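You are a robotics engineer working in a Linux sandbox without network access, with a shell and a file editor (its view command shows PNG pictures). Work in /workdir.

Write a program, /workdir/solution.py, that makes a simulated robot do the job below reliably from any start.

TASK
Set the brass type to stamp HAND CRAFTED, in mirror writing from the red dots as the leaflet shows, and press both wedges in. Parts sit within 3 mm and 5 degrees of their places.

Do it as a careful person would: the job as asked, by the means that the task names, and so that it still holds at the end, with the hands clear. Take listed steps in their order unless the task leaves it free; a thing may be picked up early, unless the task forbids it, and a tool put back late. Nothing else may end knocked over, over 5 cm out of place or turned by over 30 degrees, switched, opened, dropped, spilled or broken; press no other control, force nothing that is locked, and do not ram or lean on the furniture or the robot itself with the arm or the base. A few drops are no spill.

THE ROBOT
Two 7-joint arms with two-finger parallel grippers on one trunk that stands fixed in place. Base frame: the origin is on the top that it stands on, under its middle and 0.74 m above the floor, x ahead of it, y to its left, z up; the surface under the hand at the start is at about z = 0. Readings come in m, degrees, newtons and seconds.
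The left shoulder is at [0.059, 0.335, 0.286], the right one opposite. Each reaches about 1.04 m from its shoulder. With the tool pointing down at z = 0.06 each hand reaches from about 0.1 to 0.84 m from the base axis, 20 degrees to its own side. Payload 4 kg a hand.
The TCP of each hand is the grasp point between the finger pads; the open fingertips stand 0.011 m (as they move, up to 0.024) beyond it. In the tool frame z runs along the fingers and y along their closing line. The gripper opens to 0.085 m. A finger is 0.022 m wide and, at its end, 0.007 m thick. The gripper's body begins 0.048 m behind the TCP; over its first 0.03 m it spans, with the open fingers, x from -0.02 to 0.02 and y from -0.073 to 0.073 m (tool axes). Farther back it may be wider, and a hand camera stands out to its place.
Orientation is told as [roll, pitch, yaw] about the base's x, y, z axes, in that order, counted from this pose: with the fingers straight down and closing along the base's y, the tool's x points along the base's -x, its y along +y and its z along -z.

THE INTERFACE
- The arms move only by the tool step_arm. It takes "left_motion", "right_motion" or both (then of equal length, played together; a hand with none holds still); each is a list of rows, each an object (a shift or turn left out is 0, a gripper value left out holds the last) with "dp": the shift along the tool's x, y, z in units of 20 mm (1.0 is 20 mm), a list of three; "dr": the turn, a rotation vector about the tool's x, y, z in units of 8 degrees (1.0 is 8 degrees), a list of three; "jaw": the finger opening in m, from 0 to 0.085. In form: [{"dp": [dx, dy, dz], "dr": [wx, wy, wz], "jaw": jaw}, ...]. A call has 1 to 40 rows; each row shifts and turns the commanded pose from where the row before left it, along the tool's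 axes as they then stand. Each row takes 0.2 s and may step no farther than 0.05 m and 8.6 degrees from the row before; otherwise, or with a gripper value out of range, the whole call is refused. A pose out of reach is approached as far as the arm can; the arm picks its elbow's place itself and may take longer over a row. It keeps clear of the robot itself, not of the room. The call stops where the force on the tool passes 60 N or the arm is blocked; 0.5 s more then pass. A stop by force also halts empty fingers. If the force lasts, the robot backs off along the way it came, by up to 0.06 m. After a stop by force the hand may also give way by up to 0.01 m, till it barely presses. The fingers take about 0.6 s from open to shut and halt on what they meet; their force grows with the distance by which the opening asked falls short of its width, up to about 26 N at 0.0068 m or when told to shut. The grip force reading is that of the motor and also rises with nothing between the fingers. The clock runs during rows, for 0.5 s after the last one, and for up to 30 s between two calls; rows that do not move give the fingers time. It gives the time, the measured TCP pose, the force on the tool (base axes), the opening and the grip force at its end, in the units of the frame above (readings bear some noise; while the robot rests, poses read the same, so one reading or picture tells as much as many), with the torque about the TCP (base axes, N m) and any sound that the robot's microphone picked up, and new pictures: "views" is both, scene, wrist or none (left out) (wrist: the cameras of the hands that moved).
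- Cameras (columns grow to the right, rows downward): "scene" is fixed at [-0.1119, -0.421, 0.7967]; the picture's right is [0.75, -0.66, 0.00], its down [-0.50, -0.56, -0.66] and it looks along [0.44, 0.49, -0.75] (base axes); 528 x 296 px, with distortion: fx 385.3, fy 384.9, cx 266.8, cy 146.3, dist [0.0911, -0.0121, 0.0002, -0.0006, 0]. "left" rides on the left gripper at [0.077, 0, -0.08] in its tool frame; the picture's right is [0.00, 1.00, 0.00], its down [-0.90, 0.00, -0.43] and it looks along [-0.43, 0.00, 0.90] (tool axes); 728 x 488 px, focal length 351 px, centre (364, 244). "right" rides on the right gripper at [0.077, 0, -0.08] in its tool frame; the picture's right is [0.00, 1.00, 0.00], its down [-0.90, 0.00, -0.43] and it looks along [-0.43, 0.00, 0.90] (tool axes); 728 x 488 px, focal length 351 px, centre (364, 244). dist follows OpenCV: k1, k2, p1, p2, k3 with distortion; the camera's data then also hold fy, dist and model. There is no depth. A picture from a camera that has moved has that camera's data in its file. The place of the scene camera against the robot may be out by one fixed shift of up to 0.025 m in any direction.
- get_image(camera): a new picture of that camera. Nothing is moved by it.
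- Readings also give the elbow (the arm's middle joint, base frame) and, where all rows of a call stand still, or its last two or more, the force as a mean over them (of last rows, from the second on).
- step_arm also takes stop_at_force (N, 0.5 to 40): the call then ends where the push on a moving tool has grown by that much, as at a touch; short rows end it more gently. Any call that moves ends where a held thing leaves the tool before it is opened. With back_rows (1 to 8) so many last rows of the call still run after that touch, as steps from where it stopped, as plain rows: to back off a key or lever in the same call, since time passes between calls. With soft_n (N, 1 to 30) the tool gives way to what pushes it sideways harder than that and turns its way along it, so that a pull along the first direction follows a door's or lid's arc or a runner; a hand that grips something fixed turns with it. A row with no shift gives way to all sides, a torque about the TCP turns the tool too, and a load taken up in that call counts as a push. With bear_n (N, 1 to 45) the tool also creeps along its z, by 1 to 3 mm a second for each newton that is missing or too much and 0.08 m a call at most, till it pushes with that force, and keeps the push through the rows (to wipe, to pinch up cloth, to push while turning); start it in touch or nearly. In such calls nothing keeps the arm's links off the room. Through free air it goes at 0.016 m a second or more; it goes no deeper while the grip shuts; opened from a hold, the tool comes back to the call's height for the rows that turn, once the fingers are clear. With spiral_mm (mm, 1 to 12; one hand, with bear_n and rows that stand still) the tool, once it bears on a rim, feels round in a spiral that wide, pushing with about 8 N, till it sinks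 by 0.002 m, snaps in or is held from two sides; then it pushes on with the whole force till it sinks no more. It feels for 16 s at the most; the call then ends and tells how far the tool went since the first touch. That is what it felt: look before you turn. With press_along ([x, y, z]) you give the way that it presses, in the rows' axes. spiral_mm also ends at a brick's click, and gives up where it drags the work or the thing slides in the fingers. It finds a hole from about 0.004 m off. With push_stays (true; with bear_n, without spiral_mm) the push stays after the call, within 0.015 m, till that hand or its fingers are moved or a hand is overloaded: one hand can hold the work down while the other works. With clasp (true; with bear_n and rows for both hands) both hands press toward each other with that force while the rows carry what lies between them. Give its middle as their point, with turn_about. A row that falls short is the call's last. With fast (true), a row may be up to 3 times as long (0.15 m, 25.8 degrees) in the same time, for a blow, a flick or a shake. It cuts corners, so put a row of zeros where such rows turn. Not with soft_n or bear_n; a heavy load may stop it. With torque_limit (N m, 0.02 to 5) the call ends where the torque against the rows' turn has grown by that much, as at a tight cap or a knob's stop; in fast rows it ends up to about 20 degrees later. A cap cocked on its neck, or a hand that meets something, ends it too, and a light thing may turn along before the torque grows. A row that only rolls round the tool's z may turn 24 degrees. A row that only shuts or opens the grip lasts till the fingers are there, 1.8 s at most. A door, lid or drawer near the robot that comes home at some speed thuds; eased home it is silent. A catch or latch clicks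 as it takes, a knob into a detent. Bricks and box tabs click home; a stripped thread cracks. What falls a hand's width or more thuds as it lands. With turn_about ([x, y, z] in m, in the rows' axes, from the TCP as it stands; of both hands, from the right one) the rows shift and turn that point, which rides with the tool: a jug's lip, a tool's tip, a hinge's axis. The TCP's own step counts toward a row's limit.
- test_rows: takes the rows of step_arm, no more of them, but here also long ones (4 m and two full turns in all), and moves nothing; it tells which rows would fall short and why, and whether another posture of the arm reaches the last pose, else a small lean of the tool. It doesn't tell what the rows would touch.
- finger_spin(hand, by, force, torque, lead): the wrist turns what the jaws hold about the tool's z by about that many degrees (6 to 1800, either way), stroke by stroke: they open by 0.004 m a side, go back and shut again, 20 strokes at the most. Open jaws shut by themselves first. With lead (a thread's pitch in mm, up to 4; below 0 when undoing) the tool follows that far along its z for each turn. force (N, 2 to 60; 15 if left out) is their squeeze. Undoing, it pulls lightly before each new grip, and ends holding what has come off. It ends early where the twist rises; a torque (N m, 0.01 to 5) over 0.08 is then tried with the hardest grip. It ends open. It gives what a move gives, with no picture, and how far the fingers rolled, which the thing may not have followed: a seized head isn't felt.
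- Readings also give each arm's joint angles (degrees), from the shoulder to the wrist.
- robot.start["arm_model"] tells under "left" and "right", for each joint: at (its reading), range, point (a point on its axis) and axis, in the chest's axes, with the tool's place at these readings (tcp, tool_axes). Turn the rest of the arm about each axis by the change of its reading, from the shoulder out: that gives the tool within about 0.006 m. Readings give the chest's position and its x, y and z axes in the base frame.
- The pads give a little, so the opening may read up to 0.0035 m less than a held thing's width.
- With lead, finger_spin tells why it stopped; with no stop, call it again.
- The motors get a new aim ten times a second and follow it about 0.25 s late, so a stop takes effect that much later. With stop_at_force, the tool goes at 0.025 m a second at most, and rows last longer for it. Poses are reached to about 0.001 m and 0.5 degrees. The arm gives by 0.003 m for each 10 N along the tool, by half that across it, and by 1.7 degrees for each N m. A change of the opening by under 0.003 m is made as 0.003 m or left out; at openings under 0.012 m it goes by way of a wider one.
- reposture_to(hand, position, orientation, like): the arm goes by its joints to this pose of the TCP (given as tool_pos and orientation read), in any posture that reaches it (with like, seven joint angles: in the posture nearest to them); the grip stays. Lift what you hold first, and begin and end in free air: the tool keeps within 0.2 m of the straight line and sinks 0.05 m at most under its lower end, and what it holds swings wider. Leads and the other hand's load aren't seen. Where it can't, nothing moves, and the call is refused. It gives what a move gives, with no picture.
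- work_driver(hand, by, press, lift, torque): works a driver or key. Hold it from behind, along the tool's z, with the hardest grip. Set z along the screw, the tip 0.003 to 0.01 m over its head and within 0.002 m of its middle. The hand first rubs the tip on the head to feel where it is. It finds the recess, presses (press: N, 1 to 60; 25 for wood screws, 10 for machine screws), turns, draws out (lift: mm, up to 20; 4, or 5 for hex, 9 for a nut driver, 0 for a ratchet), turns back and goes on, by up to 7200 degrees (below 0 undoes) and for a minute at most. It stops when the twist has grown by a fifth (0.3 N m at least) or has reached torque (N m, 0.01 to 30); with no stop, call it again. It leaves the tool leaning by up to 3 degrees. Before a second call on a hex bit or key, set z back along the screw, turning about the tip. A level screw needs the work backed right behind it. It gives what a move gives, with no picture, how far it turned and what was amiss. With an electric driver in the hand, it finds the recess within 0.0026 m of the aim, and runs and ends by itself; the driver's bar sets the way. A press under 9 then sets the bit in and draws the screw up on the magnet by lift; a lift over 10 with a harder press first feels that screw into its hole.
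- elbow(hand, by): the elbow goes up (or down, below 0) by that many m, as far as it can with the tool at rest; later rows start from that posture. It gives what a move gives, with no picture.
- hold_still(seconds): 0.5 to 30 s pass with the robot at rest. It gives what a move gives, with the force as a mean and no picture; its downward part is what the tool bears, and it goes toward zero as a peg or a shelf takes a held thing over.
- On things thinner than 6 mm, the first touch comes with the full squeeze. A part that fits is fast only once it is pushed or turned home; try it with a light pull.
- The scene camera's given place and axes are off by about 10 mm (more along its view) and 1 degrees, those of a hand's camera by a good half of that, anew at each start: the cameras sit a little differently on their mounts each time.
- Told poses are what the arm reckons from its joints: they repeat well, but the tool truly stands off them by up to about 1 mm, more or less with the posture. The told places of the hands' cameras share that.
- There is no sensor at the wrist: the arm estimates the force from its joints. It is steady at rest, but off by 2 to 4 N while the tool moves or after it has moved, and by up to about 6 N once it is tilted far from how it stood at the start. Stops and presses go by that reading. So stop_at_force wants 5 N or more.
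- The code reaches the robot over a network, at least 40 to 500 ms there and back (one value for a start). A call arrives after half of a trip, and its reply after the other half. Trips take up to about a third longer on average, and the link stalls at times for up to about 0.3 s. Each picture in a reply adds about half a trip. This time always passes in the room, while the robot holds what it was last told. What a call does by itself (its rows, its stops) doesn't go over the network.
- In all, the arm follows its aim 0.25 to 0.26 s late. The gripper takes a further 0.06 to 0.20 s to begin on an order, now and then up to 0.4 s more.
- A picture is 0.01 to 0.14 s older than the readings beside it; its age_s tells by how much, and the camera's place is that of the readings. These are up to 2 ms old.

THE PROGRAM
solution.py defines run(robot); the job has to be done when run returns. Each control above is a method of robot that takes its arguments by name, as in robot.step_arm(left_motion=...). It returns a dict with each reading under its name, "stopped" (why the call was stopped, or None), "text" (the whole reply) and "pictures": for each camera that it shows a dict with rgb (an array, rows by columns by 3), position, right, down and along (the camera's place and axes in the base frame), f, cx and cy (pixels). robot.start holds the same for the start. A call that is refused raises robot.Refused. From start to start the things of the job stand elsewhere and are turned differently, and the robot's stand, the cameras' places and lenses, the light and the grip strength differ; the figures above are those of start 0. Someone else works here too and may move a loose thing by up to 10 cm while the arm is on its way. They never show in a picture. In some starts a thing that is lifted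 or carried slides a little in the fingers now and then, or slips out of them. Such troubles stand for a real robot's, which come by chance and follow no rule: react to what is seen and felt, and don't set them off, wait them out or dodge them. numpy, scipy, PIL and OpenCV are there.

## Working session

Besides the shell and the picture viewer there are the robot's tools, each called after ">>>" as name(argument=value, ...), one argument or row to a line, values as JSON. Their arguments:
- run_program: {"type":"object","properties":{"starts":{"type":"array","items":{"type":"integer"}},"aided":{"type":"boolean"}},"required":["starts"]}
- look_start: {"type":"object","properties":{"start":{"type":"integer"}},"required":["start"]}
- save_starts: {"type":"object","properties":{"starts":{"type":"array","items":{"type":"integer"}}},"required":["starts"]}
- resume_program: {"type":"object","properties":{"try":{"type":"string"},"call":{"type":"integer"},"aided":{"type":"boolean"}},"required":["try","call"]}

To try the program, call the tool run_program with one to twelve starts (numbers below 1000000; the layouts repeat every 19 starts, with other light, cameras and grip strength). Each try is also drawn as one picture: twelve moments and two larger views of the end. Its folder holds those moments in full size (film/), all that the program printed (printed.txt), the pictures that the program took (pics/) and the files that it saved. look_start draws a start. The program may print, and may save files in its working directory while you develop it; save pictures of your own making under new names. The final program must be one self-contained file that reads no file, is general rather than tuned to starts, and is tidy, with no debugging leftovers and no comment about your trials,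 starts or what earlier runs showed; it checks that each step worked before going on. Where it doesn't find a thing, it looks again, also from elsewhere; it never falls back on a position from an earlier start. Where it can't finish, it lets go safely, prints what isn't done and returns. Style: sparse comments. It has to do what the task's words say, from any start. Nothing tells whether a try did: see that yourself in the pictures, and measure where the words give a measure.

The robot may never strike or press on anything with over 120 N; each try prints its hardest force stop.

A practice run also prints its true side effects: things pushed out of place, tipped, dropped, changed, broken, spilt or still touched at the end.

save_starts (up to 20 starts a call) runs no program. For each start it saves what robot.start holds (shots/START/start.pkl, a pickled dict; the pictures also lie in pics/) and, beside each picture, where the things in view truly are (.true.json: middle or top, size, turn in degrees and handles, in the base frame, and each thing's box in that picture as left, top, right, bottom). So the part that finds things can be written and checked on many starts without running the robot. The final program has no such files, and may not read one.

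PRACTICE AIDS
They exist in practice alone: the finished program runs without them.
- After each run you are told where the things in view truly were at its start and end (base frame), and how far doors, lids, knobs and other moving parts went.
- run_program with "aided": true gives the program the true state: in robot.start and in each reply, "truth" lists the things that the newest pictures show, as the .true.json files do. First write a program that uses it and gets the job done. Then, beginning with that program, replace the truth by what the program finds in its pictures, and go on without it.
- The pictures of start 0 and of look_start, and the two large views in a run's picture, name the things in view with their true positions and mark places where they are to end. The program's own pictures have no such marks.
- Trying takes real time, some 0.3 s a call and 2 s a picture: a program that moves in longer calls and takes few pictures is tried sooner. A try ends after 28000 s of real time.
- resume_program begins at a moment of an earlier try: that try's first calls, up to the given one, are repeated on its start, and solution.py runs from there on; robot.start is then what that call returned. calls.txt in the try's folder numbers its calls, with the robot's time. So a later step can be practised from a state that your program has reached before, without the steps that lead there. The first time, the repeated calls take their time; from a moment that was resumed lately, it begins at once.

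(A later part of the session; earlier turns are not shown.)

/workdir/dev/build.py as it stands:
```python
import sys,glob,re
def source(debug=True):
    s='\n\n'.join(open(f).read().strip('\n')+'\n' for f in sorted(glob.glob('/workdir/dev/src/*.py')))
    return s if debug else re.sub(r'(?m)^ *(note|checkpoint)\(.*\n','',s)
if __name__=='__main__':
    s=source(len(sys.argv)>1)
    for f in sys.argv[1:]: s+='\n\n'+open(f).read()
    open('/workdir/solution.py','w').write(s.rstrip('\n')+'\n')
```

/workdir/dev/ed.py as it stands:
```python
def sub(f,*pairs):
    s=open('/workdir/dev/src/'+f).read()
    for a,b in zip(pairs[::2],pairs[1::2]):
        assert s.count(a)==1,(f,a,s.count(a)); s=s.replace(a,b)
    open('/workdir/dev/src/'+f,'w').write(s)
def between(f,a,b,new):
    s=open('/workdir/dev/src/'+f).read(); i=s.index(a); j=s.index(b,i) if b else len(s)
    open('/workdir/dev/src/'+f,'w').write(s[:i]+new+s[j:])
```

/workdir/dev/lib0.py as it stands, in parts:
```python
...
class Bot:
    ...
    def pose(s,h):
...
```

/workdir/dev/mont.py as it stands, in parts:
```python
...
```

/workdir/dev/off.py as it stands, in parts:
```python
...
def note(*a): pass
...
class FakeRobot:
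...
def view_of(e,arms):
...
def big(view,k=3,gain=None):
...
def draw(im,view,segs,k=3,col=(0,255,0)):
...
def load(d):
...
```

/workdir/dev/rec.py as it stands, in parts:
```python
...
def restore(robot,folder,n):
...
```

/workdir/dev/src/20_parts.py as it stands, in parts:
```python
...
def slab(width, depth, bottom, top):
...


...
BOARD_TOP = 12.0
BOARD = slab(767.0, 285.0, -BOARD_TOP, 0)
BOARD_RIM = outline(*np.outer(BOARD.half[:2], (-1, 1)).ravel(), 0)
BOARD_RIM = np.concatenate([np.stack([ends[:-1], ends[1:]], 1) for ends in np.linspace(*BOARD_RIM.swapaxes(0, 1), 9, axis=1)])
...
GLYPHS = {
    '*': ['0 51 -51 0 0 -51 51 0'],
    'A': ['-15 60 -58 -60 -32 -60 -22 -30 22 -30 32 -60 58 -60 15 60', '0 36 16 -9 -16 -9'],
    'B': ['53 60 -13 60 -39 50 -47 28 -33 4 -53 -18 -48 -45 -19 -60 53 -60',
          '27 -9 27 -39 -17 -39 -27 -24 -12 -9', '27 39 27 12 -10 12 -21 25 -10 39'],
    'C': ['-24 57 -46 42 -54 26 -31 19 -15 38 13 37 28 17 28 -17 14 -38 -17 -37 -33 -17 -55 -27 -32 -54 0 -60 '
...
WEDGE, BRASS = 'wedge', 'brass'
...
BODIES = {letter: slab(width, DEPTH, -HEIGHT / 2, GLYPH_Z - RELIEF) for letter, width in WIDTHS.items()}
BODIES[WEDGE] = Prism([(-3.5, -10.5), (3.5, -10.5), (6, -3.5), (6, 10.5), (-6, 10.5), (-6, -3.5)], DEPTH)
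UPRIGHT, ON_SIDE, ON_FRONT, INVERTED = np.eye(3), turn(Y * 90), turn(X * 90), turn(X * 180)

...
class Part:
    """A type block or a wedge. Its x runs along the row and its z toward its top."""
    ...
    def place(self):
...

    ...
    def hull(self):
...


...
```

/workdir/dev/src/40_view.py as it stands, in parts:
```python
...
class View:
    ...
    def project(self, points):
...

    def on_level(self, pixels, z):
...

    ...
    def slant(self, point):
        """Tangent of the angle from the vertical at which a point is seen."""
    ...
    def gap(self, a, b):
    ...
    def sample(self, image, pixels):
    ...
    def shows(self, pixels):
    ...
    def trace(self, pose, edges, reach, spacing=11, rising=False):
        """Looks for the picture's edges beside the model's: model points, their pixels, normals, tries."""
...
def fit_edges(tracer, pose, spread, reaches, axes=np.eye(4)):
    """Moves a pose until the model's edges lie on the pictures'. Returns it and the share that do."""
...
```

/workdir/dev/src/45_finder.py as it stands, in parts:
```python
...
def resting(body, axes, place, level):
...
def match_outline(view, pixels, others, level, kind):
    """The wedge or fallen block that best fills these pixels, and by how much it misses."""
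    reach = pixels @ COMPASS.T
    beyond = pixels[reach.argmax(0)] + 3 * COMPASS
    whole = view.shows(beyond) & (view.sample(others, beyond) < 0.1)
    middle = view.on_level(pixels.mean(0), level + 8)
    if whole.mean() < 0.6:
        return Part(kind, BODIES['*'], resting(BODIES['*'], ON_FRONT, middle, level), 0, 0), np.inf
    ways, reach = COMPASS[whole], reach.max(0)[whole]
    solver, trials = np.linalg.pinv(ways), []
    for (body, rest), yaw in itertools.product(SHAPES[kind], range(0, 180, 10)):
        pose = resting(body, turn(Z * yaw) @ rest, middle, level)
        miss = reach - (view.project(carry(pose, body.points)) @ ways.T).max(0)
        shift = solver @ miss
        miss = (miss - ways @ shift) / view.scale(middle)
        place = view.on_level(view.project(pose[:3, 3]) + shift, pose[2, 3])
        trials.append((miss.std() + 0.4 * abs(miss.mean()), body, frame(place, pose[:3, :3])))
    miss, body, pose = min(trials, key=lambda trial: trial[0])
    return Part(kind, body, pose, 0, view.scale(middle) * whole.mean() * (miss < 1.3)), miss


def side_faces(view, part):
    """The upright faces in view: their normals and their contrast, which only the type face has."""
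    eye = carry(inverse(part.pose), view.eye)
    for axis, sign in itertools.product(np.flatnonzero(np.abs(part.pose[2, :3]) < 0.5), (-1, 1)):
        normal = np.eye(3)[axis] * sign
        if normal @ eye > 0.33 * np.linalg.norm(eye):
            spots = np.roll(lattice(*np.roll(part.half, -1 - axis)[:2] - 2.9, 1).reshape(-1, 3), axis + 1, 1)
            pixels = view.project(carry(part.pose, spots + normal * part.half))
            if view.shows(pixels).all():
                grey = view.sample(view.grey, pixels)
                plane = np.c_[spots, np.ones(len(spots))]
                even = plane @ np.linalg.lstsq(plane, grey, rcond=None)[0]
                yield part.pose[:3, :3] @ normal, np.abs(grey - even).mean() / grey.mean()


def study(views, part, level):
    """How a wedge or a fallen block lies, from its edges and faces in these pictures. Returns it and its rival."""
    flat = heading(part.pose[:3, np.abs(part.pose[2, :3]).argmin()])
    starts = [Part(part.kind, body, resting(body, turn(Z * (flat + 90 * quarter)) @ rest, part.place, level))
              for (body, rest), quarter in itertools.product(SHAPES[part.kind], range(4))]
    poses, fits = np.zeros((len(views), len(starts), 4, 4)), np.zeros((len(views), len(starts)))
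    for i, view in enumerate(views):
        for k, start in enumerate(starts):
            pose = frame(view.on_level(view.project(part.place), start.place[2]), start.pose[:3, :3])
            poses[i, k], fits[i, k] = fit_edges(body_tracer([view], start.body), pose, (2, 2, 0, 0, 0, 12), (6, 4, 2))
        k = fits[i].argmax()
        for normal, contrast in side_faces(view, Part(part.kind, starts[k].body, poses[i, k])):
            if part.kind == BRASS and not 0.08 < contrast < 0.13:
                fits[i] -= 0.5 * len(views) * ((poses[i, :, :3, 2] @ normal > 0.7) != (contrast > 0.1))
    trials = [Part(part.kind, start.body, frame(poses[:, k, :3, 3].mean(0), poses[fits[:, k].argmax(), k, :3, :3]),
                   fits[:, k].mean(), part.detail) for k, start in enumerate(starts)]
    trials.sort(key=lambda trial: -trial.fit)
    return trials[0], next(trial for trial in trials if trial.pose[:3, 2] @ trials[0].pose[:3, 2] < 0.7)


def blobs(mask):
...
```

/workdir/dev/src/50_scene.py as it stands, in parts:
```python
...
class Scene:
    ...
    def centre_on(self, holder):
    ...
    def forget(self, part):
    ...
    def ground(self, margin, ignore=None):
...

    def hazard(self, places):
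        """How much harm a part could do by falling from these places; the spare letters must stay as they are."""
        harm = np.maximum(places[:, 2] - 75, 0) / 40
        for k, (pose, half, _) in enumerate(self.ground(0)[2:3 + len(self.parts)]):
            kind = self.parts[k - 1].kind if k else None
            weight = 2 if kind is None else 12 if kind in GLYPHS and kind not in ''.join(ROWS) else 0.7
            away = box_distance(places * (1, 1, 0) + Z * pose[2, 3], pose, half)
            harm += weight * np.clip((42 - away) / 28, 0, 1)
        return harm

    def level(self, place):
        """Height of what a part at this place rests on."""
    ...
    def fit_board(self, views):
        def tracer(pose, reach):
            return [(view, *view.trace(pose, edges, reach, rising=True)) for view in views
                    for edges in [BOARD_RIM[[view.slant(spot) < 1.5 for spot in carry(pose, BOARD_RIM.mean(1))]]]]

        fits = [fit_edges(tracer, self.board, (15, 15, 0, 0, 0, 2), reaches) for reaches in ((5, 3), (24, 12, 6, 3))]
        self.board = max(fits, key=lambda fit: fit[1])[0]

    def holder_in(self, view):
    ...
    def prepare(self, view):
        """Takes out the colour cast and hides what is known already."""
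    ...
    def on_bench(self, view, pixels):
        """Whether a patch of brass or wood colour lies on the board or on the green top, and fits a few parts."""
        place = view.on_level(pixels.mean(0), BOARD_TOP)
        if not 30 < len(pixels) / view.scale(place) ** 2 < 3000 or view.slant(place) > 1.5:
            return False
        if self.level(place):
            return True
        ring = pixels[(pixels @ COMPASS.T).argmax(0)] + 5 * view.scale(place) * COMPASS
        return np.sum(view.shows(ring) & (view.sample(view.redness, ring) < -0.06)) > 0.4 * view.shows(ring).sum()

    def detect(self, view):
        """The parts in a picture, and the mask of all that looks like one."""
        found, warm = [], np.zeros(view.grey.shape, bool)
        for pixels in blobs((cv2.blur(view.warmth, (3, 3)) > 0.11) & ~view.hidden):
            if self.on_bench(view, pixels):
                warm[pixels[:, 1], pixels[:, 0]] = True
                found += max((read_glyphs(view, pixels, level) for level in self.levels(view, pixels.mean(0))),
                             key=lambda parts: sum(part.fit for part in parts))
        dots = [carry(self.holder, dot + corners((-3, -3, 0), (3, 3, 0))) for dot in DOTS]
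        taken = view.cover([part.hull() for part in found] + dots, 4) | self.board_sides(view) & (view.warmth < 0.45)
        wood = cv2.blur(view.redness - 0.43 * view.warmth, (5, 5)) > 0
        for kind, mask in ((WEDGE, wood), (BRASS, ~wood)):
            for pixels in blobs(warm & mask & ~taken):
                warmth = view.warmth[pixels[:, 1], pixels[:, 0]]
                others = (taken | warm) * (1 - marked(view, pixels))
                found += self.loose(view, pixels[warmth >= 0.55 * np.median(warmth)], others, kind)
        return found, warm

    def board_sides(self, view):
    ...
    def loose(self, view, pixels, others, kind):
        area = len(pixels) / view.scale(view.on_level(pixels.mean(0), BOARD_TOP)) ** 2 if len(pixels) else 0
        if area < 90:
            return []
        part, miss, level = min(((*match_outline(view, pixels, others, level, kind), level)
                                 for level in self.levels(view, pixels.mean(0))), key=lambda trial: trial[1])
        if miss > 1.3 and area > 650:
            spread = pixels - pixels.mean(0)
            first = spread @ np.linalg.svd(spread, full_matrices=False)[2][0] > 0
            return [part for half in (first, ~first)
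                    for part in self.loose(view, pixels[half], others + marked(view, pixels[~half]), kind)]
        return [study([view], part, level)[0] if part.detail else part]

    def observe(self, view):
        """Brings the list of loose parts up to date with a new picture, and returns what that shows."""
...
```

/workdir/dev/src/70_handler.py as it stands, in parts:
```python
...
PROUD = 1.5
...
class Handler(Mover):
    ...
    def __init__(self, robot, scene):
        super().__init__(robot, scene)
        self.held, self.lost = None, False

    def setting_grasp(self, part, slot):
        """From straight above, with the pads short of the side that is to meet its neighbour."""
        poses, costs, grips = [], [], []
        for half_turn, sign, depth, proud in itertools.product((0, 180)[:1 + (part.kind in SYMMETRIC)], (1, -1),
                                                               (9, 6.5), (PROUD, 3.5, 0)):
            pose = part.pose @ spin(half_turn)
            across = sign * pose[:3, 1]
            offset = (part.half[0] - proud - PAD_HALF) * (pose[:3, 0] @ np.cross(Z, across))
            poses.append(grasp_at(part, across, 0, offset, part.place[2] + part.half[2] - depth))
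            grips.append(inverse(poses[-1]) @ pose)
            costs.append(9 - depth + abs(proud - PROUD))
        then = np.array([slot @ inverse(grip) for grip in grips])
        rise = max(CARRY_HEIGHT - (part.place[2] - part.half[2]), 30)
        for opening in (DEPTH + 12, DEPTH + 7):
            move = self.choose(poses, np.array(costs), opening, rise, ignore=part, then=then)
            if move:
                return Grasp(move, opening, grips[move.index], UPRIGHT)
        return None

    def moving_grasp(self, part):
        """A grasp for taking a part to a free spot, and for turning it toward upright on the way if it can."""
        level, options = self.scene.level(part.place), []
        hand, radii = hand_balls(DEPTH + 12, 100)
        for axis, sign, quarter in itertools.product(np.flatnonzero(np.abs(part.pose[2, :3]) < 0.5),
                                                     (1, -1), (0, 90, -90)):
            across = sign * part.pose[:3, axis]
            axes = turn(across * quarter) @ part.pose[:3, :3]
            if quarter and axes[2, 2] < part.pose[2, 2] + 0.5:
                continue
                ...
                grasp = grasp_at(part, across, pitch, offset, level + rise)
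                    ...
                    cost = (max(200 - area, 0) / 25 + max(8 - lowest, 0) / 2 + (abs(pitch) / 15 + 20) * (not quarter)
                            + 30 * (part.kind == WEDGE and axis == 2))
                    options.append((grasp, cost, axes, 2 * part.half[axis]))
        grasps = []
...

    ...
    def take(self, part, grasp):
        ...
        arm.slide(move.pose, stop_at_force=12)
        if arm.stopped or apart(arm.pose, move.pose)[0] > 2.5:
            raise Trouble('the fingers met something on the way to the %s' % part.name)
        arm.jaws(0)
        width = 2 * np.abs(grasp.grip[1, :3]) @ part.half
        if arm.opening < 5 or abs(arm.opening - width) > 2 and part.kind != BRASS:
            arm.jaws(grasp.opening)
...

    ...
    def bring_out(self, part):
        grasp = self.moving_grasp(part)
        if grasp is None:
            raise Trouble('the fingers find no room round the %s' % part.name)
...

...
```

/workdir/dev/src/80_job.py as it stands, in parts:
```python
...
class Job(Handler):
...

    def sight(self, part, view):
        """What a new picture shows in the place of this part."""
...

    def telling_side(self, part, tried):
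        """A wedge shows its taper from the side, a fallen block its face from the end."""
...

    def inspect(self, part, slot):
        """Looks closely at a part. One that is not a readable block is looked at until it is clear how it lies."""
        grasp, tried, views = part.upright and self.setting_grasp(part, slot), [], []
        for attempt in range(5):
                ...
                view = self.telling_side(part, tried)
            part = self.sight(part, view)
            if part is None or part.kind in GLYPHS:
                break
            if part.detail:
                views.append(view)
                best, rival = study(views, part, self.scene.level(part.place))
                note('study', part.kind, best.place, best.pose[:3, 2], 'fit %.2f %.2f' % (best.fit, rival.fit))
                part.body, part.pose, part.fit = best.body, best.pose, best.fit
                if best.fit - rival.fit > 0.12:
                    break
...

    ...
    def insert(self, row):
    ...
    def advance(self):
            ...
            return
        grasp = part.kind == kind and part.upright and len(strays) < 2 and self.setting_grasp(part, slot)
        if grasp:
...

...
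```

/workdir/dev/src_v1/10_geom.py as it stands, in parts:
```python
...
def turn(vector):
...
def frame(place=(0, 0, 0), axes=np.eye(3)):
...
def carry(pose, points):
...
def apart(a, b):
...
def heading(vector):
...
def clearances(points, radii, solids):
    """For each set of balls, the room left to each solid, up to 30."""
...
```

```bash
cd /workdir && sed -i 's/BOARD = slab(767.0, 285.0/BOARD = slab(762.0, 280.5/' dev/src/20_parts.py && cat > dev/t21.py <<'E'
import sys; sys.path.insert(0,'/workdir/dev')
from off import *
for d in sorted(glob.glob('runs/01[6-9]_*')+glob.glob('runs/02*')):
    run_=d[5:]
    D,arms=load(d); S=pickle.load(open(d+'/states.pkl','rb')); n1=sorted(S)[1]; sc=S[n1]['scene']; H=sc['holder']
    views=[view_of(e,arms) for e in D['log'] if e['n']<=n1 and e['read'][e['hand']+'_tool_pos'][2]>.15][1:]
    B=frame(np.r_[H[:2,3],12],turn(Z*-90))
    def tracer(pose, reach):
            return [(view, *view.trace(pose, edges, reach, rising=True)) for view in views
                    for edges in [BOARD_RIM[[view.slant(spot) < 1.5 for spot in carry(pose, BOARD_RIM.mean(1))]]]]
    fits = [fit_edges(tracer, B, (15, 15, 0, 0, 0, 2), reaches) for reaches in ((5, 3), (24, 12, 6, 3))]
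    print(run_,[((p[:2,3]-H[:2,3]).round(1),round(float(heading(p[:,0])),1),round(float(s),2)) for p,s in fits])
E
python3 dev/t21.py
```

```text
016_start1 [(array([-0.2, -3.9]), -90.8, 0.06), (array([ 0.1, -6.3]), -90.8, 0.07)]
016_start3 [(array([-0.9, -0.9]), -90.0, 0.05), (array([-1.6, -1.4]), -90.1, 0.14)]
017_start1 [(array([ 0.3, -4.3]), -90.7, 0.07), (array([ 0.3, -5.5]), -90.9, 0.09)]
017_start13 [(array([-2.1, -2.9]), -90.2, 0.09), (array([ 4.9, -1.9]), -88.4, 0.06)]
017_start6 [(array([-0.6, -2.4]), -90.5, 0.08), (array([-1.7, -2.4]), -90.3, 0.08)]
018_start21 [(array([-1.6, -3.3]), -90.3, 0.08), (array([-3.6, -4.1]), -89.9, 0.13)]
018_start24 [(array([-3.2, -4.4]), -90.1, 0.05), (array([-3.5, -4.3]), -89.9, 0.05)]
018_start27 [(array([-1.7, -2.5]), -90.1, 0.08), (array([14.7, -2.6]), -90.9, 0.22)]
018_start28 [(array([-1.8, -2.8]), -90.0, 0.09), (array([-2.1, -2.8]), -90.0, 0.09)]
018_start31 [(array([-2.7, -1.7]), -89.8, 0.07), (array([15.6, -1.5]), -89.7, 0.25)]
```

```bash
cd /workdir && sed -i 's/view.trace(pose, edges, reach, rising=True)/view.trace(pose, edges[:, ::-1], reach, rising=True)/' dev/t21.py && python3 dev/t21.py
```

```text
016_start1 [(array([ 0.7, -1.6]), -90.0, 0.67), (array([ 0.7, -1.7]), -90.0, 0.67)]
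016_start3 [(array([-0.2,  0.1]), -90.0, 0.83), (array([-0.2,  0.1]), -90.0, 0.83)]
017_start1 [(array([ 0.4, -0.6]), -90.0, 0.67), (array([ 0.5, -0.7]), -90.0, 0.67)]
017_start13 [(array([ 0.2, -0.7]), -90.0, 0.8), (array([ 0.2, -0.7]), -90.0, 0.8)]
017_start6 [(array([0.1, 0. ]), -90.0, 0.75), (array([0.1, 0. ]), -90.0, 0.75)]
018_start21 [(array([-0.1,  0.3]), -90.0, 0.78), (array([-0.1,  0.4]), -90.0, 0.78)]
018_start24 [(array([ 0.3, -0.2]), -90.1, 0.69), (array([ 0.3, -0.2]), -90.1, 0.69)]
018_start27 [(array([ 0.3, -0.3]), -90.0, 0.77), (array([ 0.3, -0.4]), -90.0, 0.77)]
018_start28 [(array([ 0.6, -0.4]), -89.9, 0.74), (array([ 0.6, -0.5]), -89.9, 0.74)]
018_start31 [(array([0.2, 0.4]), -90.0, 0.83), (array([0.2, 0.4]), -90.0, 0.83)]
```

```bash
cd /workdir && cat > /tmp/e.py <<'E'
import sys; sys.path.insert(0,'/workdir/dev')
from ed import *
sub('50_scene.py',
"view.trace(pose, edges, reach, rising=True)","view.trace(pose, edges[:, ::-1], reach, rising=True)",
"""        fits = [fit_edges(tracer, self.board, (15, 15, 0, 0, 0, 2), reaches) for reaches in ((5, 3), (24, 12, 6, 3))]
        self.board = max(fits, key=lambda fit: fit[1])[0]
""","""        board, share = fit_edges(tracer, self.board, (15, 15, 0, 0, 0, 2), (24, 12, 6, 3))
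        note('board', board[:3, 3] - self.board[:3, 3], round(share, 2))
        if share > 0.3:
            self.board = board
""",
"[study([view], part, level)[0] if part.detail else part]","[study([view], part, level, self.around(part))[0] if part.detail else part]",
"""    def hazard(self""","""    def around(self, part):
        return [thing for thing in self.ground(0) if np.linalg.norm(thing[0][:3, 3] - part.place) > 11]

    def hazard(self""")
sub('45_finder.py',
"def side_faces(view, part):","def side_faces(view, part, things):",
"""            pixels = view.project(carry(part.pose, spots + normal * part.half))
            if view.shows(pixels).all():
                grey = view.sample(view.grey, pixels)
                plane = np.c_[spots, np.ones(len(spots))]
""","""            places = carry(part.pose, spots + normal * part.half)
            rays = places[:, None] + (view.eye - places)[:, None] * np.linspace(0.005, 0.25, 25)[:, None]
            free = view.shows(view.project(places)) & (clearances(rays, np.zeros(25), things).min(1) > 1.5)
            if free.mean() > 0.55:
                grey = view.sample(view.grey, view.project(places[free]))
                plane = np.c_[spots[free], np.ones(len(grey))]
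""",
"def study(views, part, level):","def study(views, part, level, things):",
"side_faces(view, Part(part.kind, starts[k].body, poses[i, k])):","side_faces(view, Part(part.kind, starts[k].body, poses[i, k]), things):")
sub('20_parts.py',
"UPRIGHT, ON_SIDE,","LUMP = slab(26.0, 26.0, -8, 8)\nUPRIGHT, ON_SIDE,")
sub('45_finder.py',"Part(kind, BODIES['*'], resting(BODIES['*'], ON_FRONT, middle, level), 0, 0)","Part(kind, LUMP, resting(LUMP, UPRIGHT, middle, level))")
sub('70_handler.py',
"self.held, self.lost = None, False\n","self.held, self.lost, self.blocked = None, False, []\n",
"""            costs.append(9 - depth + abs(proud - PROUD))
""","""            costs.append(9 - depth + abs(proud - PROUD) + self.dread(poses[-1]))
""",
"""                            + 30 * (part.kind == WEDGE and axis == 2))
""","""                            + 30 * (part.kind == WEDGE and axis == 2) + self.dread(grasp))
""",
"""    def setting_grasp(self""","""    def dread(self, pose):
        \"\"\"The added cost of a grasp that is like those which were blocked.\"\"\"
        return 15 * sum(max(apart(pose, other)) < 12 for other in self.blocked)

    def setting_grasp(self""",
"""        if arm.stopped or apart(arm.pose, move.pose)[0] > 2.5:
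""","""        if arm.stopped or apart(arm.pose, move.pose)[0] > 3:
            self.blocked.append(move.pose)
""",
"abs(arm.opening - width) > 2 and part.kind != BRASS:","abs(arm.opening - width) > 2 and part.kind != BRASS and part.detail:",
"""        grasp = self.moving_grasp(part)
        if grasp is None:""","""        if not part.detail:
            axes = turn(Z * self.random.uniform(0, 90))
            part.body, part.pose = LUMP, resting(LUMP, axes, part.place, self.scene.level(part.place))
        grasp = self.moving_grasp(part)
        if grasp is None:""")
between('80_job.py',"    def sight(self","    def telling_side","""    def sight(self, part, view, trusted):
        \"\"\"What a new picture shows in the place of this part; a trusted part outlasts a poor picture.\"\"\"
        near = [new for new in self.scene.observe(view) if view.gap(new.place, part.place) < 14]
        if trusted and not any(new.detail for new in near):
            near = [part]
        self.scene.forget(part)
        self.scene.parts = [old for old in self.scene.parts if old not in near
                            and view.gap(old.place, part.place) > (10 if old.detail else 20)] + near
        return min(near, key=lambda new: view.gap(new.place, part.place) + 14 * (not new.detail), default=None)

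""")
sub('80_job.py',
"grasp, tried, views = part.upright and self.setting_grasp(part, slot), [], []","grasp, tried, views = part.upright and part.detail and self.setting_grasp(part, slot), [], []",
"""            part = self.sight(part, view)
""","""            known, part = part, self.sight(part, view, bool(views))
""",
"""            if part.detail:
                views.append(view)
                best, rival = study(views, part, self.scene.level(part.place))
""","""            if part.detail and part is not known:
                views.append(view)
                best, rival = study(views, part, self.scene.level(part.place), self.scene.around(part))
""",
"grasp = part.kind == kind and part.upright and len(strays)","grasp = part.kind == kind and part.upright and part.detail and len(strays)")
E
python3 /tmp/e.py; cat > dev/t22.py <<'E'
# replays observe on logged pictures and prints what is found near a place
import sys; sys.path.insert(0,'/workdir/dev')
from off import *
run_=sys.argv[1]; P=np.array([float(sys.argv[2]),float(sys.argv[3]),10]); n0,n1=map(int,sys.argv[4:6])
D,arms=load('runs/'+run_); S=pickle.load(open('runs/%s/states.pkl'%run_,'rb'))
job=restore(FakeRobot(0),run_,max(k for k in S if k<=n0)); sc=job.scene; sc.centre_on(sc.holder)
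arms={a.side:a for a in job.arms}
for e in D['log']:
    if n0<=e['n']<=n1:
        v=view_of(e,arms)
        if not v.shows(v.project(P)[None]).all(): continue
        found=[p for p in sc.observe(v) if np.linalg.norm(p.place-P)<30]
        out=[]
        for p in found:
            s=''
            if p.detail and p.kind not in GLYPHS:
                b,r=study([v],p,sc.level(p.place),sc.around(p)); s='%.2f/%.2f'%(b.fit,r.fit)
            out.append((p.kind,p.place.round(1).tolist(),p.pose[:3,2].round(1).tolist(),round(float(p.detail),1),s))
        print(e['n'],*out)
E
python3 dev/t22.py 018_start31 178 -131 60 120; python3 dev/t22.py 018_start27 176 241 314 370
```

```text
63 ('brass', [178.2, -130.3, 6.2], [-1.0, -0.0, 0.0], 1.7, '0.72/0.71')
65 ('brass', [180.0, -130.5, 8.0], [0.0, 0.0, 1.0], 0.0, '')
69
72 ('brass', [178.9, -131.7, 6.2], [1.0, 0.0, 0.0], 1.4, '0.84/0.77')
75 ('brass', [175.2, -131.4, 6.2], [0.0, 1.0, 0.0], 0.0, '')
77
80 ('brass', [179.0, -131.2, 6.8], [1.0, -0.0, 0.0], 1.4, '0.75/0.73')
83 ('brass', [175.4, -131.2, 6.2], [0.0, 1.0, 0.0], 0.0, '')
85
88 ('brass', [179.3, -131.2, 6.8], [1.0, -0.0, 0.0], 1.4, '0.80/0.77')
91 ('brass', [175.4, -131.5, 6.2], [0.0, 1.0, 0.0], 0.0, '')
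93
96 ('brass', [179.3, -131.2, 6.8], [1.0, -0.0, 0.0], 1.4, '0.76/0.73')
99 ('brass', [175.2, -131.3, 6.2], [0.0, 1.0, 0.0], 0.0, '')
101
104 ('brass', [178.3, -131.5, 8.0], [0.0, 0.0, 1.0], 0.0, '')
107 ('brass', [179.1, -131.2, 8.0], [0.0, 0.0, 1.0], 0.0, '')
110 ('brass', [179.8, -130.5, 6.2], [1.0, 0.0, 0.0], 1.8, '0.73/0.72')
112 ('brass', [175.0, -130.7, 6.2], [0.0, 1.0, 0.0], 0.0, '')
114 ('brass', [179.4, -131.3, 6.2], [1.0, -0.0, 0.0], 2.2, '0.65/0.58')
116 ('brass', [175.7, -128.0, 6.2], [0.0, 1.0, 0.0], 0.0, '')
318 ('brass', [176.5, 241.6, 6.2], [0.9, 0.4, 0.0], 2.2, '0.64/0.64')
328 ('brass', [178.4, 240.9, 6.9], [0.9, 0.4, 0.0], 1.4, '0.90/0.87')
333 ('brass', [175.4, 241.1, 6.2], [-0.9, -0.4, 0.0], 2.2, '0.63/0.63')
343 ('brass', [177.1, 240.7, 6.2], [-0.9, -0.4, 0.0], 1.4, '0.83/0.82')
346
349
351 ('brass', [177.0, 243.2, 6.2], [0.9, 0.4, 0.0], 1.3, '0.85/0.84')
358 ('brass', [178.1, 245.9, 11.0], [0.0, 0.0, -1.0], 0.0, '')
360 ('brass', [173.8, 242.5, 8.0], [0.0, 0.0, 1.0], 0.0, '')
362 ('brass', [177.1, 241.5, 6.2], [0.9, 0.4, 0.0], 1.5, '0.81/0.81')
364 ('brass', [175.7, 242.4, 6.2], [-0.9, -0.4, 0.0], 2.2, '0.64/0.64')
366 ('brass', [175.6, 241.4, 6.8], [-0.9, -0.4, 0.0], 1.8, '0.66/0.66')
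```

```bash
cd /workdir && cat > dev/t23.py <<'E'
# masks near a place
import sys; sys.path.insert(0,'/workdir/dev')
from off import *
ims=[]
for spec in sys.argv[1:]:
    run_,x,y,*ns=spec.split(','); P=np.array([float(x),float(y),10]); ns=list(map(int,ns))
    D,arms=load('runs/'+run_); S=pickle.load(open('runs/%s/states.pkl'%run_,'rb'))
    job=restore(FakeRobot(0),run_,max(k for k in S if k<=ns[0])); sc=job.scene; sc.centre_on(sc.holder)
    arms={a.side:a for a in job.arms}
    for e in D['log']:
        if e['n'] in ns:
            v=view_of(e,arms); sc.prepare(v); c=tuple((v.project(P)*2).tolist())
            found,warm=sc.detect(v); im=big(v,2)
            for p in found: draw(im,v,carry(p.pose,p.body.edges),2,(0,255,0) if p.detail else (0,0,255))
            up=lambda a: cv2.resize(a,None,fx=2,fy=2,interpolation=cv2.INTER_NEAREST)
            w=up(np.clip(np.dstack([sc.board_sides(v)*.6,v.warmth*1.5,v.redness*3+.3])*255,0,255).astype(np.uint8))
            ims.append(np.vstack([cv2.getRectSubPix(a,(220,220),c) for a in (im,w)]))
            b=v.project(P).astype(int); 
            sides=sc.board_sides(v)&(v.warmth>.11); print(e['n'],'side warmth',np.percentile(v.warmth[sides],[10,50,90]) if sides.any() else 0,'red',np.percentile(v.redness[sides],[10,50,90]) if sides.any() else 0,'part',v.warmth[b[1],b[0]].round(2),v.redness[b[1],b[0]].round(2))
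cv2.imwrite('m.png',np.hstack(ims))
E
python3 dev/t23.py 018_start31,178,-131,63,65,69,75 018_start27,176,241,346,349
```

```text
63 side warmth 0 red 0 part 0.22 0.01
65 side warmth [0.18 0.28 0.4 ] red [0.05 0.09 0.15] part 0.56 0.14
69 side warmth [0.13 0.21 0.51] red [0.03 0.07 0.13] part 0.5 0.13
75 side warmth 0 red 0 part 0.49 0.12
346 side warmth [0.16 0.29 0.35] red [0.05 0.1  0.12] part 0.49 0.12
349 side warmth [0.13 0.19 0.28] red [0.03 0.06 0.09] part 0.5 0.13
```

View /workdir/m.png

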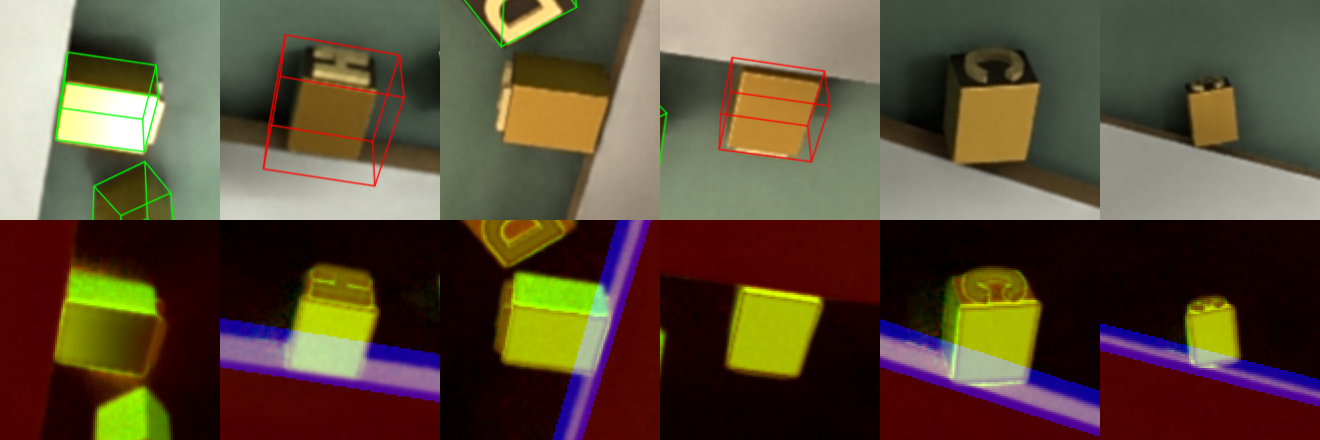

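```bash
cd /workdir && cat > /tmp/e.py <<'E'
import sys; sys.path.insert(0,'/workdir/dev')
from ed import *
sub('50_scene.py',
"""        for pixels in blobs((cv2.blur(view.warmth, (3, 3)) > 0.11) & ~view.hidden):
""","""        for pixels in blobs((cv2.blur(view.warmth, (3, 3)) > 0.11 + 0.31 * self.board_sides(view)) & ~view.hidden):
""",
" + dots, 4) | self.board_sides(view) & (view.warmth < 0.45)\n"," + dots, 4)\n")
sub('80_job.py',
"""            known, part = part, self.sight(part, view, bool(views))
""","""            part = self.sight(part, view, bool(views))
""",
"            if part.detail and part is not known:\n","            if part.detail and view.shows(view.project(part.hull())).all():\n")
E
python3 /tmp/e.py; python3 dev/t22.py 018_start31 178 -131 60 120; python3 dev/t22.py 018_start27 176 241 314 370
```

```text
63 ('brass', [178.2, -130.3, 6.2], [-1.0, -0.0, 0.0], 1.7, '0.72/0.71')
65 ('brass', [177.6, -130.8, 6.8], [-1.0, -0.0, 0.0], 2.2, '0.62/0.12')
69
72 ('brass', [178.9, -131.7, 6.2], [1.0, 0.0, 0.0], 1.4, '0.84/0.77')
75 ('brass', [175.2, -131.4, 6.2], [0.0, 1.0, 0.0], 0.0, '')
77 ('brass', [179.6, -131.5, 6.2], [1.0, -0.0, 0.0], 1.8, '0.81/0.71')
80 ('brass', [179.0, -131.2, 6.8], [1.0, -0.0, 0.0], 1.4, '0.75/0.73')
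83 ('brass', [175.4, -131.2, 6.2], [0.0, 1.0, 0.0], 0.0, '')
85 ('brass', [179.4, -131.6, 6.2], [1.0, -0.0, 0.0], 1.8, '0.80/0.75')
88 ('brass', [179.3, -131.2, 6.8], [1.0, -0.0, 0.0], 1.4, '0.80/0.77')
91 ('brass', [175.4, -131.5, 6.2], [0.0, 1.0, 0.0], 0.0, '')
93 ('brass', [179.5, -131.7, 6.2], [1.0, -0.0, 0.0], 1.8, '0.81/0.69')
96 ('brass', [179.3, -131.2, 6.8], [1.0, -0.0, 0.0], 1.4, '0.76/0.73')
99 ('brass', [175.2, -131.3, 6.2], [0.0, 1.0, 0.0], 0.0, '')
101 ('brass', [179.3, -131.5, 6.2], [1.0, -0.0, 0.0], 1.8, '0.80/0.71')
104 ('brass', [179.0, -131.0, 6.8], [-1.0, -0.0, 0.0], 1.4, '0.86/0.74')
107 ('brass', [178.9, -131.4, 6.2], [-1.0, 0.0, 0.0], 2.3, '0.78/0.28')
110 ('brass', [179.8, -130.5, 6.2], [1.0, 0.0, 0.0], 1.8, '0.73/0.72')
112 ('brass', [175.0, -130.7, 6.2], [0.0, 1.0, 0.0], 0.0, '')
114 ('brass', [179.4, -131.3, 6.2], [1.0, -0.0, 0.0], 2.2, '0.65/0.58')
116 ('brass', [175.7, -128.0, 6.2], [0.0, 1.0, 0.0], 0.0, '')
318 ('brass', [176.5, 241.6, 6.2], [0.9, 0.4, 0.0], 2.2, '0.64/0.64')
328 ('brass', [178.4, 240.9, 6.9], [0.9, 0.4, 0.0], 1.4, '0.90/0.87')
333 ('brass', [175.4, 241.1, 6.2], [-0.9, -0.4, 0.0], 2.2, '0.63/0.63')
343 ('brass', [177.1, 240.7, 6.2], [-0.9, -0.4, 0.0], 1.4, '0.83/0.82')
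346 ('brass', [176.6, 241.5, 6.8], [-0.9, -0.4, 0.0], 2.3, '0.85/0.36')
349 ('brass', [177.0, 242.2, 6.2], [-0.9, -0.4, 0.0], 1.3, '0.78/0.28')
351 ('brass', [177.0, 243.2, 6.2], [0.9, 0.4, 0.0], 1.3, '0.85/0.84')
358 ('brass', [178.1, 245.9, 11.0], [0.0, 0.0, -1.0], 0.0, '')
360 ('brass', [177.5, 242.2, 6.2], [-0.9, -0.4, 0.0], 1.5, '0.85/0.35')
362 ('brass', [175.9, 241.0, 6.2], [-0.9, -0.4, 0.0], 2.1, '0.81/0.81')
364 ('brass', [175.7, 242.4, 6.2], [-0.9, -0.4, 0.0], 2.2, '0.64/0.64')
366 ('brass', [175.6, 241.4, 6.8], [-0.9, -0.4, 0.0], 1.8, '0.66/0.66')
```

```bash
cd /workdir && cat > /tmp/e.py <<'E'
import sys; sys.path.insert(0,'/workdir/dev')
from ed import *
sub('50_scene.py',
"""        return np.sum(view.shows(ring) & (view.sample(view.redness, ring) < -0.06)) > 0.4 * view.shows(ring).sum()
""","""        ring = ring[view.shows(ring) & [not self.level(spot) for spot in view.on_level(ring, BOARD_TOP)]]
        return len(ring) > 3 and np.mean(view.sample(view.redness, ring) < -0.06) > 0.4
""")
sub('80_job.py',"if best.fit - rival.fit > 0.12:","if best.fit - rival.fit > (0.12 if part.kind == WEDGE else 0.3):")
E
python3 /tmp/e.py; python3 dev/t22.py 018_start31 178 -131 69 69; python3 dev/build.py dev/rec.py; awk '$1>=282 && $1<=304 || $1>=430 && $1<=436' runs/018_start28/dbg.txt | cut -c1-130
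```

```text
69 ('brass', [179.5, -131.7, 6.2], [1.0, 0.0, 0.0], 1.8, '0.72/0.69')
282 inspected R ('R', array([ 150.6, -197. ,   23. ]), array([0., 0., 1.]), 0.99)
287 TROUBLE the letter R was not where it had been seen
287 ---- t 601.8 [7, 1] 1 cpu 38
294 inspected R ('R', array([ 176. , -148.2,   23. ]), array([0., 0., 1.]), 0.97)
302 STOP stopped (left hand): the held thing left the tool; the commanded pose is now the measured one
302 TROUBLE stopped (left hand): the held thing left the tool; the commanded pose is now the measured one
302 ---- t 628.1 [7, 1] 1 cpu 39
430 study brass [275.6 100.1  23. ] [ 0. -0. -1.] fit 0.67 0.45
430 inspected D ('brass', array([275.6, 100.1,  23. ]), array([ 0., -0., -1.]), 0.67)
435 STOP stopped in row 3 (left hand): the held thing left the tool; the commanded pose is now the measured one
435 TROUBLE the block slipped
435 ---- t 881.9 [7, 6] 1 cpu 57
```

>>> run_program(
  starts=[27,31,19,23,26],
  aided=true,
)

```text
start 27: the program crashed; ended at 330 s after 157 calls; force stops 0; side effects: none; picture: runs/019_start27/film.png
truly, at the start (base frame, m): diamond type block middle [0.307, 0.406, 0.023], turned 50.0 degrees; letter h type block middle [0.249, -0.067, 0.023], turned 54.0 degrees; letter a type block middle [0.174, 0.192, 0.011], turned -64.0 degrees; letter n type block middle [0.198, -0.188, 0.023], turned -142.0 degrees; letter d type block middle [0.304, 0.201, 0.023], turned 165.0 degrees; diamond type block middle [0.332, 0.342, 0.023], turned 142.0 degrees; letter c type block middle [0.176, 0.241, 0.007], turned 25.0 degrees; letter r type block middle [0.176, 0.014, 0.011], turned 42.0 degrees; letter a type block middle [0.169, 0.129, 0.007], turned 85.0 degrees; letter f type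 block middle [0.223, -0.031, 0.023], turned 105.0 degrees; letter t type block middle [0.339, -0.106, 0.023], turned -93.0 degrees; letter e type block middle [0.163, 0.057, 0.011], turned -15.0 degrees; letter d type block middle [0.226, 0.034, 0.023], turned -98.0 degrees; locking wedge middle [0.331, -0.219, 0.018], turned 173.0 degrees; locking wedge middle [0.206, 0.204, 0.018], turned 166.0 degrees; type leaflet middle [0.586, 0.077, 0.133], turned -91.0 degrees
truly, at the end (base frame, m): diamond type block middle [0.352, 0.094, 0.034], turned -90.0 degrees; letter h type block middle [0.352, 0.038, 0.034], turned 90.0 degrees; letter a type block middle [0.352, 0.051, 0.034], turned -90.0 degrees; letter n type block middle [0.352, 0.065, 0.034], turned -90.0 degrees; letter d type block middle [0.304, 0.201, 0.023], turned 165.0 degrees; diamond type block middle [0.352, 0.022, 0.034], turned 90.0 degrees; letter c type block middle [0.176, 0.241, 0.007], turned 25.0 degrees; letter r type block middle [0.176, 0.014, 0.011], turned 42.0 degrees; letter a type block middle [0.169, 0.129, 0.007], turned 85.0 degrees; letter f type block middle [0.223, -0.031, 0.023], turned 105.0 degrees; letter t type block middle [0.339, -0.106, 0.023], turned -93.0 degrees; letter e type block middle [0.163, 0.057, 0.011], turned -15.0 degrees; letter d type block middle [0.352, 0.078, 0.034], turned -90.0 degrees; locking wedge middle [0.331, -0.219, 0.018], turned 173.0 degrees; locking wedge middle [0.206, 0.204, 0.018], turned 170.0 degrees; type holder middle [0.33, 0.065, 0.022], turned -90.0 degrees
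Traceback (most recent call last):
  File "solution.py", line 1653, in run
    undone=job.work(); job.finish(); print('\n'.join(undone) or 'Both rows are set and wedged.')
  File "solution.py", line 1572, in work
    checkpoint(self)
    ~~~~~~~~~~^^^^^^
  File "solution.py", line 1637, in checkpoint
    STATES[job.robot.n]=dict(mounts={a.side:a.mount for a in job.arms},aims={a.side:a.aim for a in job.arms},whites={a.side:w for a,w in s.whites.items()},parts=[plain(p) for p in s.parts],
                                                                                                                                                                  ~~~~~^^^
  File "solution.py", line 1632, in plain
    def plain(p): return dict(kind=p.kind,body=[k for k,b in BODIES.items() if b is p.body][0],pose=p.pose,fit=p.fit,detail=p.detail)
                                               ~~~~~~~~~~~~~~~~~~~~~~~~~~~~~~~~~~~~~~~~~~~~^^^
IndexError: list index out of range

start 31: the program ran to its end; ended at 1005 s after 565 calls; force stops 0; side effects: none; picture: runs/019_start31/film.png
truly, at the start (base frame, m): diamond type block middle [0.242, 0.218, 0.023], turned 120.0 degrees; letter h type block middle [0.178, -0.131, 0.006], turned -2.0 degrees; letter a type block middle [0.237, 0.125, 0.023], turned -42.0 degrees; letter n type block middle [0.421, -0.28, 0.023], turned 100.0 degrees; letter d type block middle [0.166, -0.099, 0.011], turned -46.0 degrees; diamond type block middle [0.337, 0.279, 0.023], turned 170.0 degrees; letter c type block middle [0.397, 0.311, 0.023], turned -130.0 degrees; letter r type block middle [0.212, -0.076, 0.023], turned 99.0 degrees; letter a type block middle [0.416, 0.122, 0.023], turned -155.0 degrees; letter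 f type block middle [0.234, -0.246, 0.023], turned -147.0 degrees; letter t type block middle [0.37, -0.323, 0.023], turned -155.0 degrees; letter e type block middle [0.166, 0.03, 0.011], turned 126.0 degrees; letter d type block middle [0.203, -0.188, 0.023], turned 30.0 degrees; locking wedge middle [0.176, -0.037, 0.006], turned -174.0 degrees; locking wedge middle [0.228, -0.323, 0.018], turned -96.0 degrees; type leaflet middle [0.587, -0.051, 0.133], turned -90.0 degrees
truly, at the end (base frame, m): diamond type block middle [0.352, -0.078, 0.034], turned 90.0 degrees; letter h type block middle [0.352, -0.062, 0.034], turned -90.0 degrees; letter a type block middle [0.352, -0.049, 0.034], turned -90.0 degrees; letter n type block middle [0.352, -0.035, 0.034], turned -90.0 degrees; letter d type block middle [0.352, -0.022, 0.034], turned -90.0 degrees; diamond type block middle [0.352, -0.006, 0.034], turned 90.0 degrees; letter c type block middle [0.308, -0.081, 0.034], turned -90.0 degrees; letter r type block middle [0.308, -0.068, 0.034], turned -90.0 degrees; letter a type block middle [0.308, -0.054, 0.034], turned -90.0 degrees; letter f type block middle [0.308, -0.041, 0.034], turned -90.0 degrees; letter t type block middle [0.308, -0.029, 0.034], turned -90.0 degrees; letter e type block middle [0.309, -0.016, 0.034], turned -90.0 degrees; letter d type block middle [0.308, -0.003, 0.034], turned -90.0 degrees; locking wedge middle [0.352, 0.011, 0.033], turned 90.0 degrees; locking wedge middle [0.308, 0.011, 0.033], turned -90.0 degrees; letter b type block middle [0.29, 0.232, 0.023], turned -90.0 degrees
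Both rows are set and wedged.

start 19: the program ran to its end; ended at 789 s after 427 calls; force stops 0; side effects: none; picture: runs/019_start19/film.png
truly, at the start (base frame, m): diamond type block middle [0.368, 0.219, 0.023], turned 14.0 degrees; letter h type block middle [0.402, -0.299, 0.023], turned 125.0 degrees; letter a type block middle [0.249, 0.121, 0.023], turned -37.0 degrees; letter d type block middle [0.331, 0.107, 0.023], turned -108.0 degrees; diamond type block middle [0.382, 0.294, 0.023], turned 57.0 degrees; letter c type block middle [0.244, 0.208, 0.023], turned -143.0 degrees; letter a type block middle [0.397, -0.166, 0.023], turned 79.0 degrees; letter f type block middle [0.393, -0.243, 0.023], turned -130.0 degrees; letter t type block middle [0.248, -0.139, 0.023], turned 146.0 degrees; letter d type block middle [0.249, 0.05, 0.023], turned -86.0 degrees; locking wedge middle [0.335, -0.227, 0.018], turned -170.0 degrees; letter b type block middle [0.29, 0.232, 0.023], turned -90.0 degrees; letter o type block middle [0.29, -0.158, 0.023], turned -90.0 degrees; type holder middle [0.33, -0.035, 0.022], turned -90.0 degrees; letter p type block middle [0.29, -0.206, 0.023], turned -90.0 degrees; type board middle [0.33, -0.035, 0.006], turned -90.0 degrees
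truly, at the end (base frame, m): diamond type block middle [0.352, -0.078, 0.034], turned -90.0 degrees; letter h type block middle [0.353, -0.062, 0.034], turned 90.0 degrees; letter a type block middle [0.308, -0.054, 0.034], turned -90.0 degrees; letter n type block middle [0.353, -0.035, 0.034], turned 90.0 degrees; letter d type block middle [0.308, -0.003, 0.034], turned -90.0 degrees; diamond type block middle [0.352, -0.006, 0.034], turned 90.0 degrees; letter c type block middle [0.309, -0.081, 0.034], turned -90.0 degrees; letter r type block middle [0.308, -0.067, 0.034], turned -90.0 degrees; letter a type block middle [0.352, -0.049, 0.034], turned -90.0 degrees; letter f type block middle [0.308, -0.041, 0.034], turned -90.0 degrees; letter t type block middle [0.308, -0.029, 0.034], turned -90.0 degrees; letter e type block middle [0.308, -0.016, 0.034], turned -90.0 degrees; letter d type block middle [0.352, -0.022, 0.034], turned -90.0 degrees; locking wedge middle [0.352, 0.011, 0.033], turned -90.0 degrees; locking wedge middle [0.308, 0.011, 0.033], turned 90.0 degrees; letter p type block middle [0.29, -0.206, 0.023], turned -90.0 degrees
Both rows are set and wedged.

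start 23: the program ran to its end; ended at 799 s after 442 calls; force stops 0; side effects: none; picture: runs/019_start23/film.png
truly, at the start (base frame, m): diamond type block middle [0.339, 0.286, 0.023], turned 150.0 degrees; letter h type block middle [0.305, -0.348, 0.023], turned 13.0 degrees; letter a type block middle [0.245, -0.174, 0.023], turned 15.0 degrees; letter n type block middle [0.403, -0.124, 0.023], turned -165.0 degrees; letter d type block middle [0.269, 0.055, 0.023], turned 141.0 degrees; diamond type block middle [0.319, 0.207, 0.023], turned -89.0 degrees; letter c type block middle [0.221, 0.206, 0.023], turned 60.0 degrees; letter r type block middle [0.272, -0.353, 0.023], turned 65.0 degrees; letter a type block middle [0.175, 0.106, 0.011], turned -13.0 degrees; letter f type block middle [0.439, -0.263, 0.023], turned 6.0 degrees; letter t type block middle [0.244, -0.069, 0.023], turned -178.0 degrees; letter e type block middle [0.211, -0.067, 0.023], turned -38.0 degrees; letter d type block middle [0.386, -0.218, 0.023], turned -117.0 degrees; locking wedge middle [0.26, 0.109, 0.018], turned -110.0 degrees; locking wedge middle [0.142, -0.114, 0.006], turned 56.0 degrees; letter b type block middle [0.29, 0.232, 0.023], turned -90.0 degrees
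truly, at the end (base frame, m): diamond type block middle [0.352, -0.006, 0.034], turned 90.0 degrees; letter h type block middle [0.353, -0.062, 0.034], turned 90.0 degrees; letter a type block middle [0.352, -0.049, 0.034], turned -90.0 degrees; letter n type block middle [0.352, -0.035, 0.034], turned -90.0 degrees; letter d type block middle [0.352, -0.022, 0.034], turned -90.0 degrees; diamond type block middle [0.352, -0.079, 0.034], turned -90.0 degrees; letter c type block middle [0.308, -0.081, 0.034], turned -90.0 degrees; letter r type block middle [0.309, -0.068, 0.034], turned -90.0 degrees; letter a type block middle [0.308, -0.054, 0.034], turned -90.0 degrees; letter f type block middle [0.308, -0.041, 0.034], turned -90.0 degrees; letter t type block middle [0.309, -0.029, 0.034], turned -90.0 degrees; letter e type block middle [0.308, -0.016, 0.034], turned -90.0 degrees; letter d type block middle [0.308, -0.003, 0.034], turned -90.0 degrees; locking wedge middle [0.352, 0.011, 0.033], turned -90.0 degrees; locking wedge middle [0.308, 0.011, 0.033], turned 90.0 degrees; letter b type block middle [0.29, 0.232, 0.023], turned -90.0 degrees
Both rows are set and wedged.

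start 26: the program ran to its end; ended at 368 s after 167 calls; force stops 0; side effects: none; picture: runs/019_start26/film.png
truly, at the start (base frame, m): diamond type block middle [0.341, 0.254, 0.023], turned -179.0 degrees; letter h type block middle [0.198, -0.118, 0.023], turned -133.0 degrees; letter a type block middle [0.409, 0.114, 0.023], turned -16.0 degrees; letter n type block middle [0.18, -0.295, 0.011], turned 75.0 degrees; letter d type block middle [0.401, -0.163, 0.023], turned 145.0 degrees; diamond type block middle [0.225, 0.181, 0.023], turned 70.0 degrees; letter c type block middle [0.268, 0.167, 0.023], turned 21.0 degrees; letter r type block middle [0.297, -0.338, 0.023], turned 30.0 degrees; letter a type block middle [0.197, -0.074, 0.023], turned -56.0 degrees; letter f type block middle [0.312, 0.091, 0.023], turned -113.0 degrees; letter t type block middle [0.449, -0.285, 0.023], turned -92.0 degrees; letter e type block middle [0.387, -0.212, 0.023], turned 32.0 degrees; letter d type block middle [0.146, 0.03, 0.011], turned 160.0 degrees; locking wedge middle [0.397, -0.067, 0.018], turned 116.0 degrees; locking wedge middle [0.36, 0.054, 0.018], turned -141.0 degrees; type leaflet middle [0.594, -0.062, 0.133], turned -92.0 degrees
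truly, at the end (base frame, m): diamond type block middle [0.341, 0.254, 0.023], turned -179.0 degrees; letter h type block middle [0.352, -0.062, 0.034], turned -90.0 degrees; letter a type block middle [0.409, 0.114, 0.023], turned -16.0 degrees; letter n type block middle [0.18, -0.295, 0.011], turned 75.0 degrees; letter d type block middle [0.401, -0.163, 0.023], turned 145.0 degrees; diamond type block middle [0.352, -0.078, 0.034], turned 90.0 degrees; letter c type block middle [0.268, 0.167, 0.023], turned 21.0 degrees; letter r type block middle [0.297, -0.338, 0.023], turned 30.0 degrees; letter a type block middle [0.352, -0.048, 0.034], turned -90.0 degrees; letter f type block middle [0.312, 0.091, 0.023], turned -113.0 degrees; letter t type block middle [0.449, -0.285, 0.023], turned -92.0 degrees; letter e type block middle [0.387, -0.212, 0.023], turned 32.0 degrees; letter d type block middle [0.146, 0.03, 0.011], turned 160.0 degrees; locking wedge middle [0.397, -0.067, 0.018], turned 115.0 degrees; locking wedge middle [0.36, 0.054, 0.018], turned -141.0 degrees; letter b type block middle [0.29, 0.232, 0.023], turned -90.0 degrees
row *HAND* is not set and wedged: the fingers find no room round the letter N
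row CRAFTED is not set and wedged: the fingers find no room round the letter N
```

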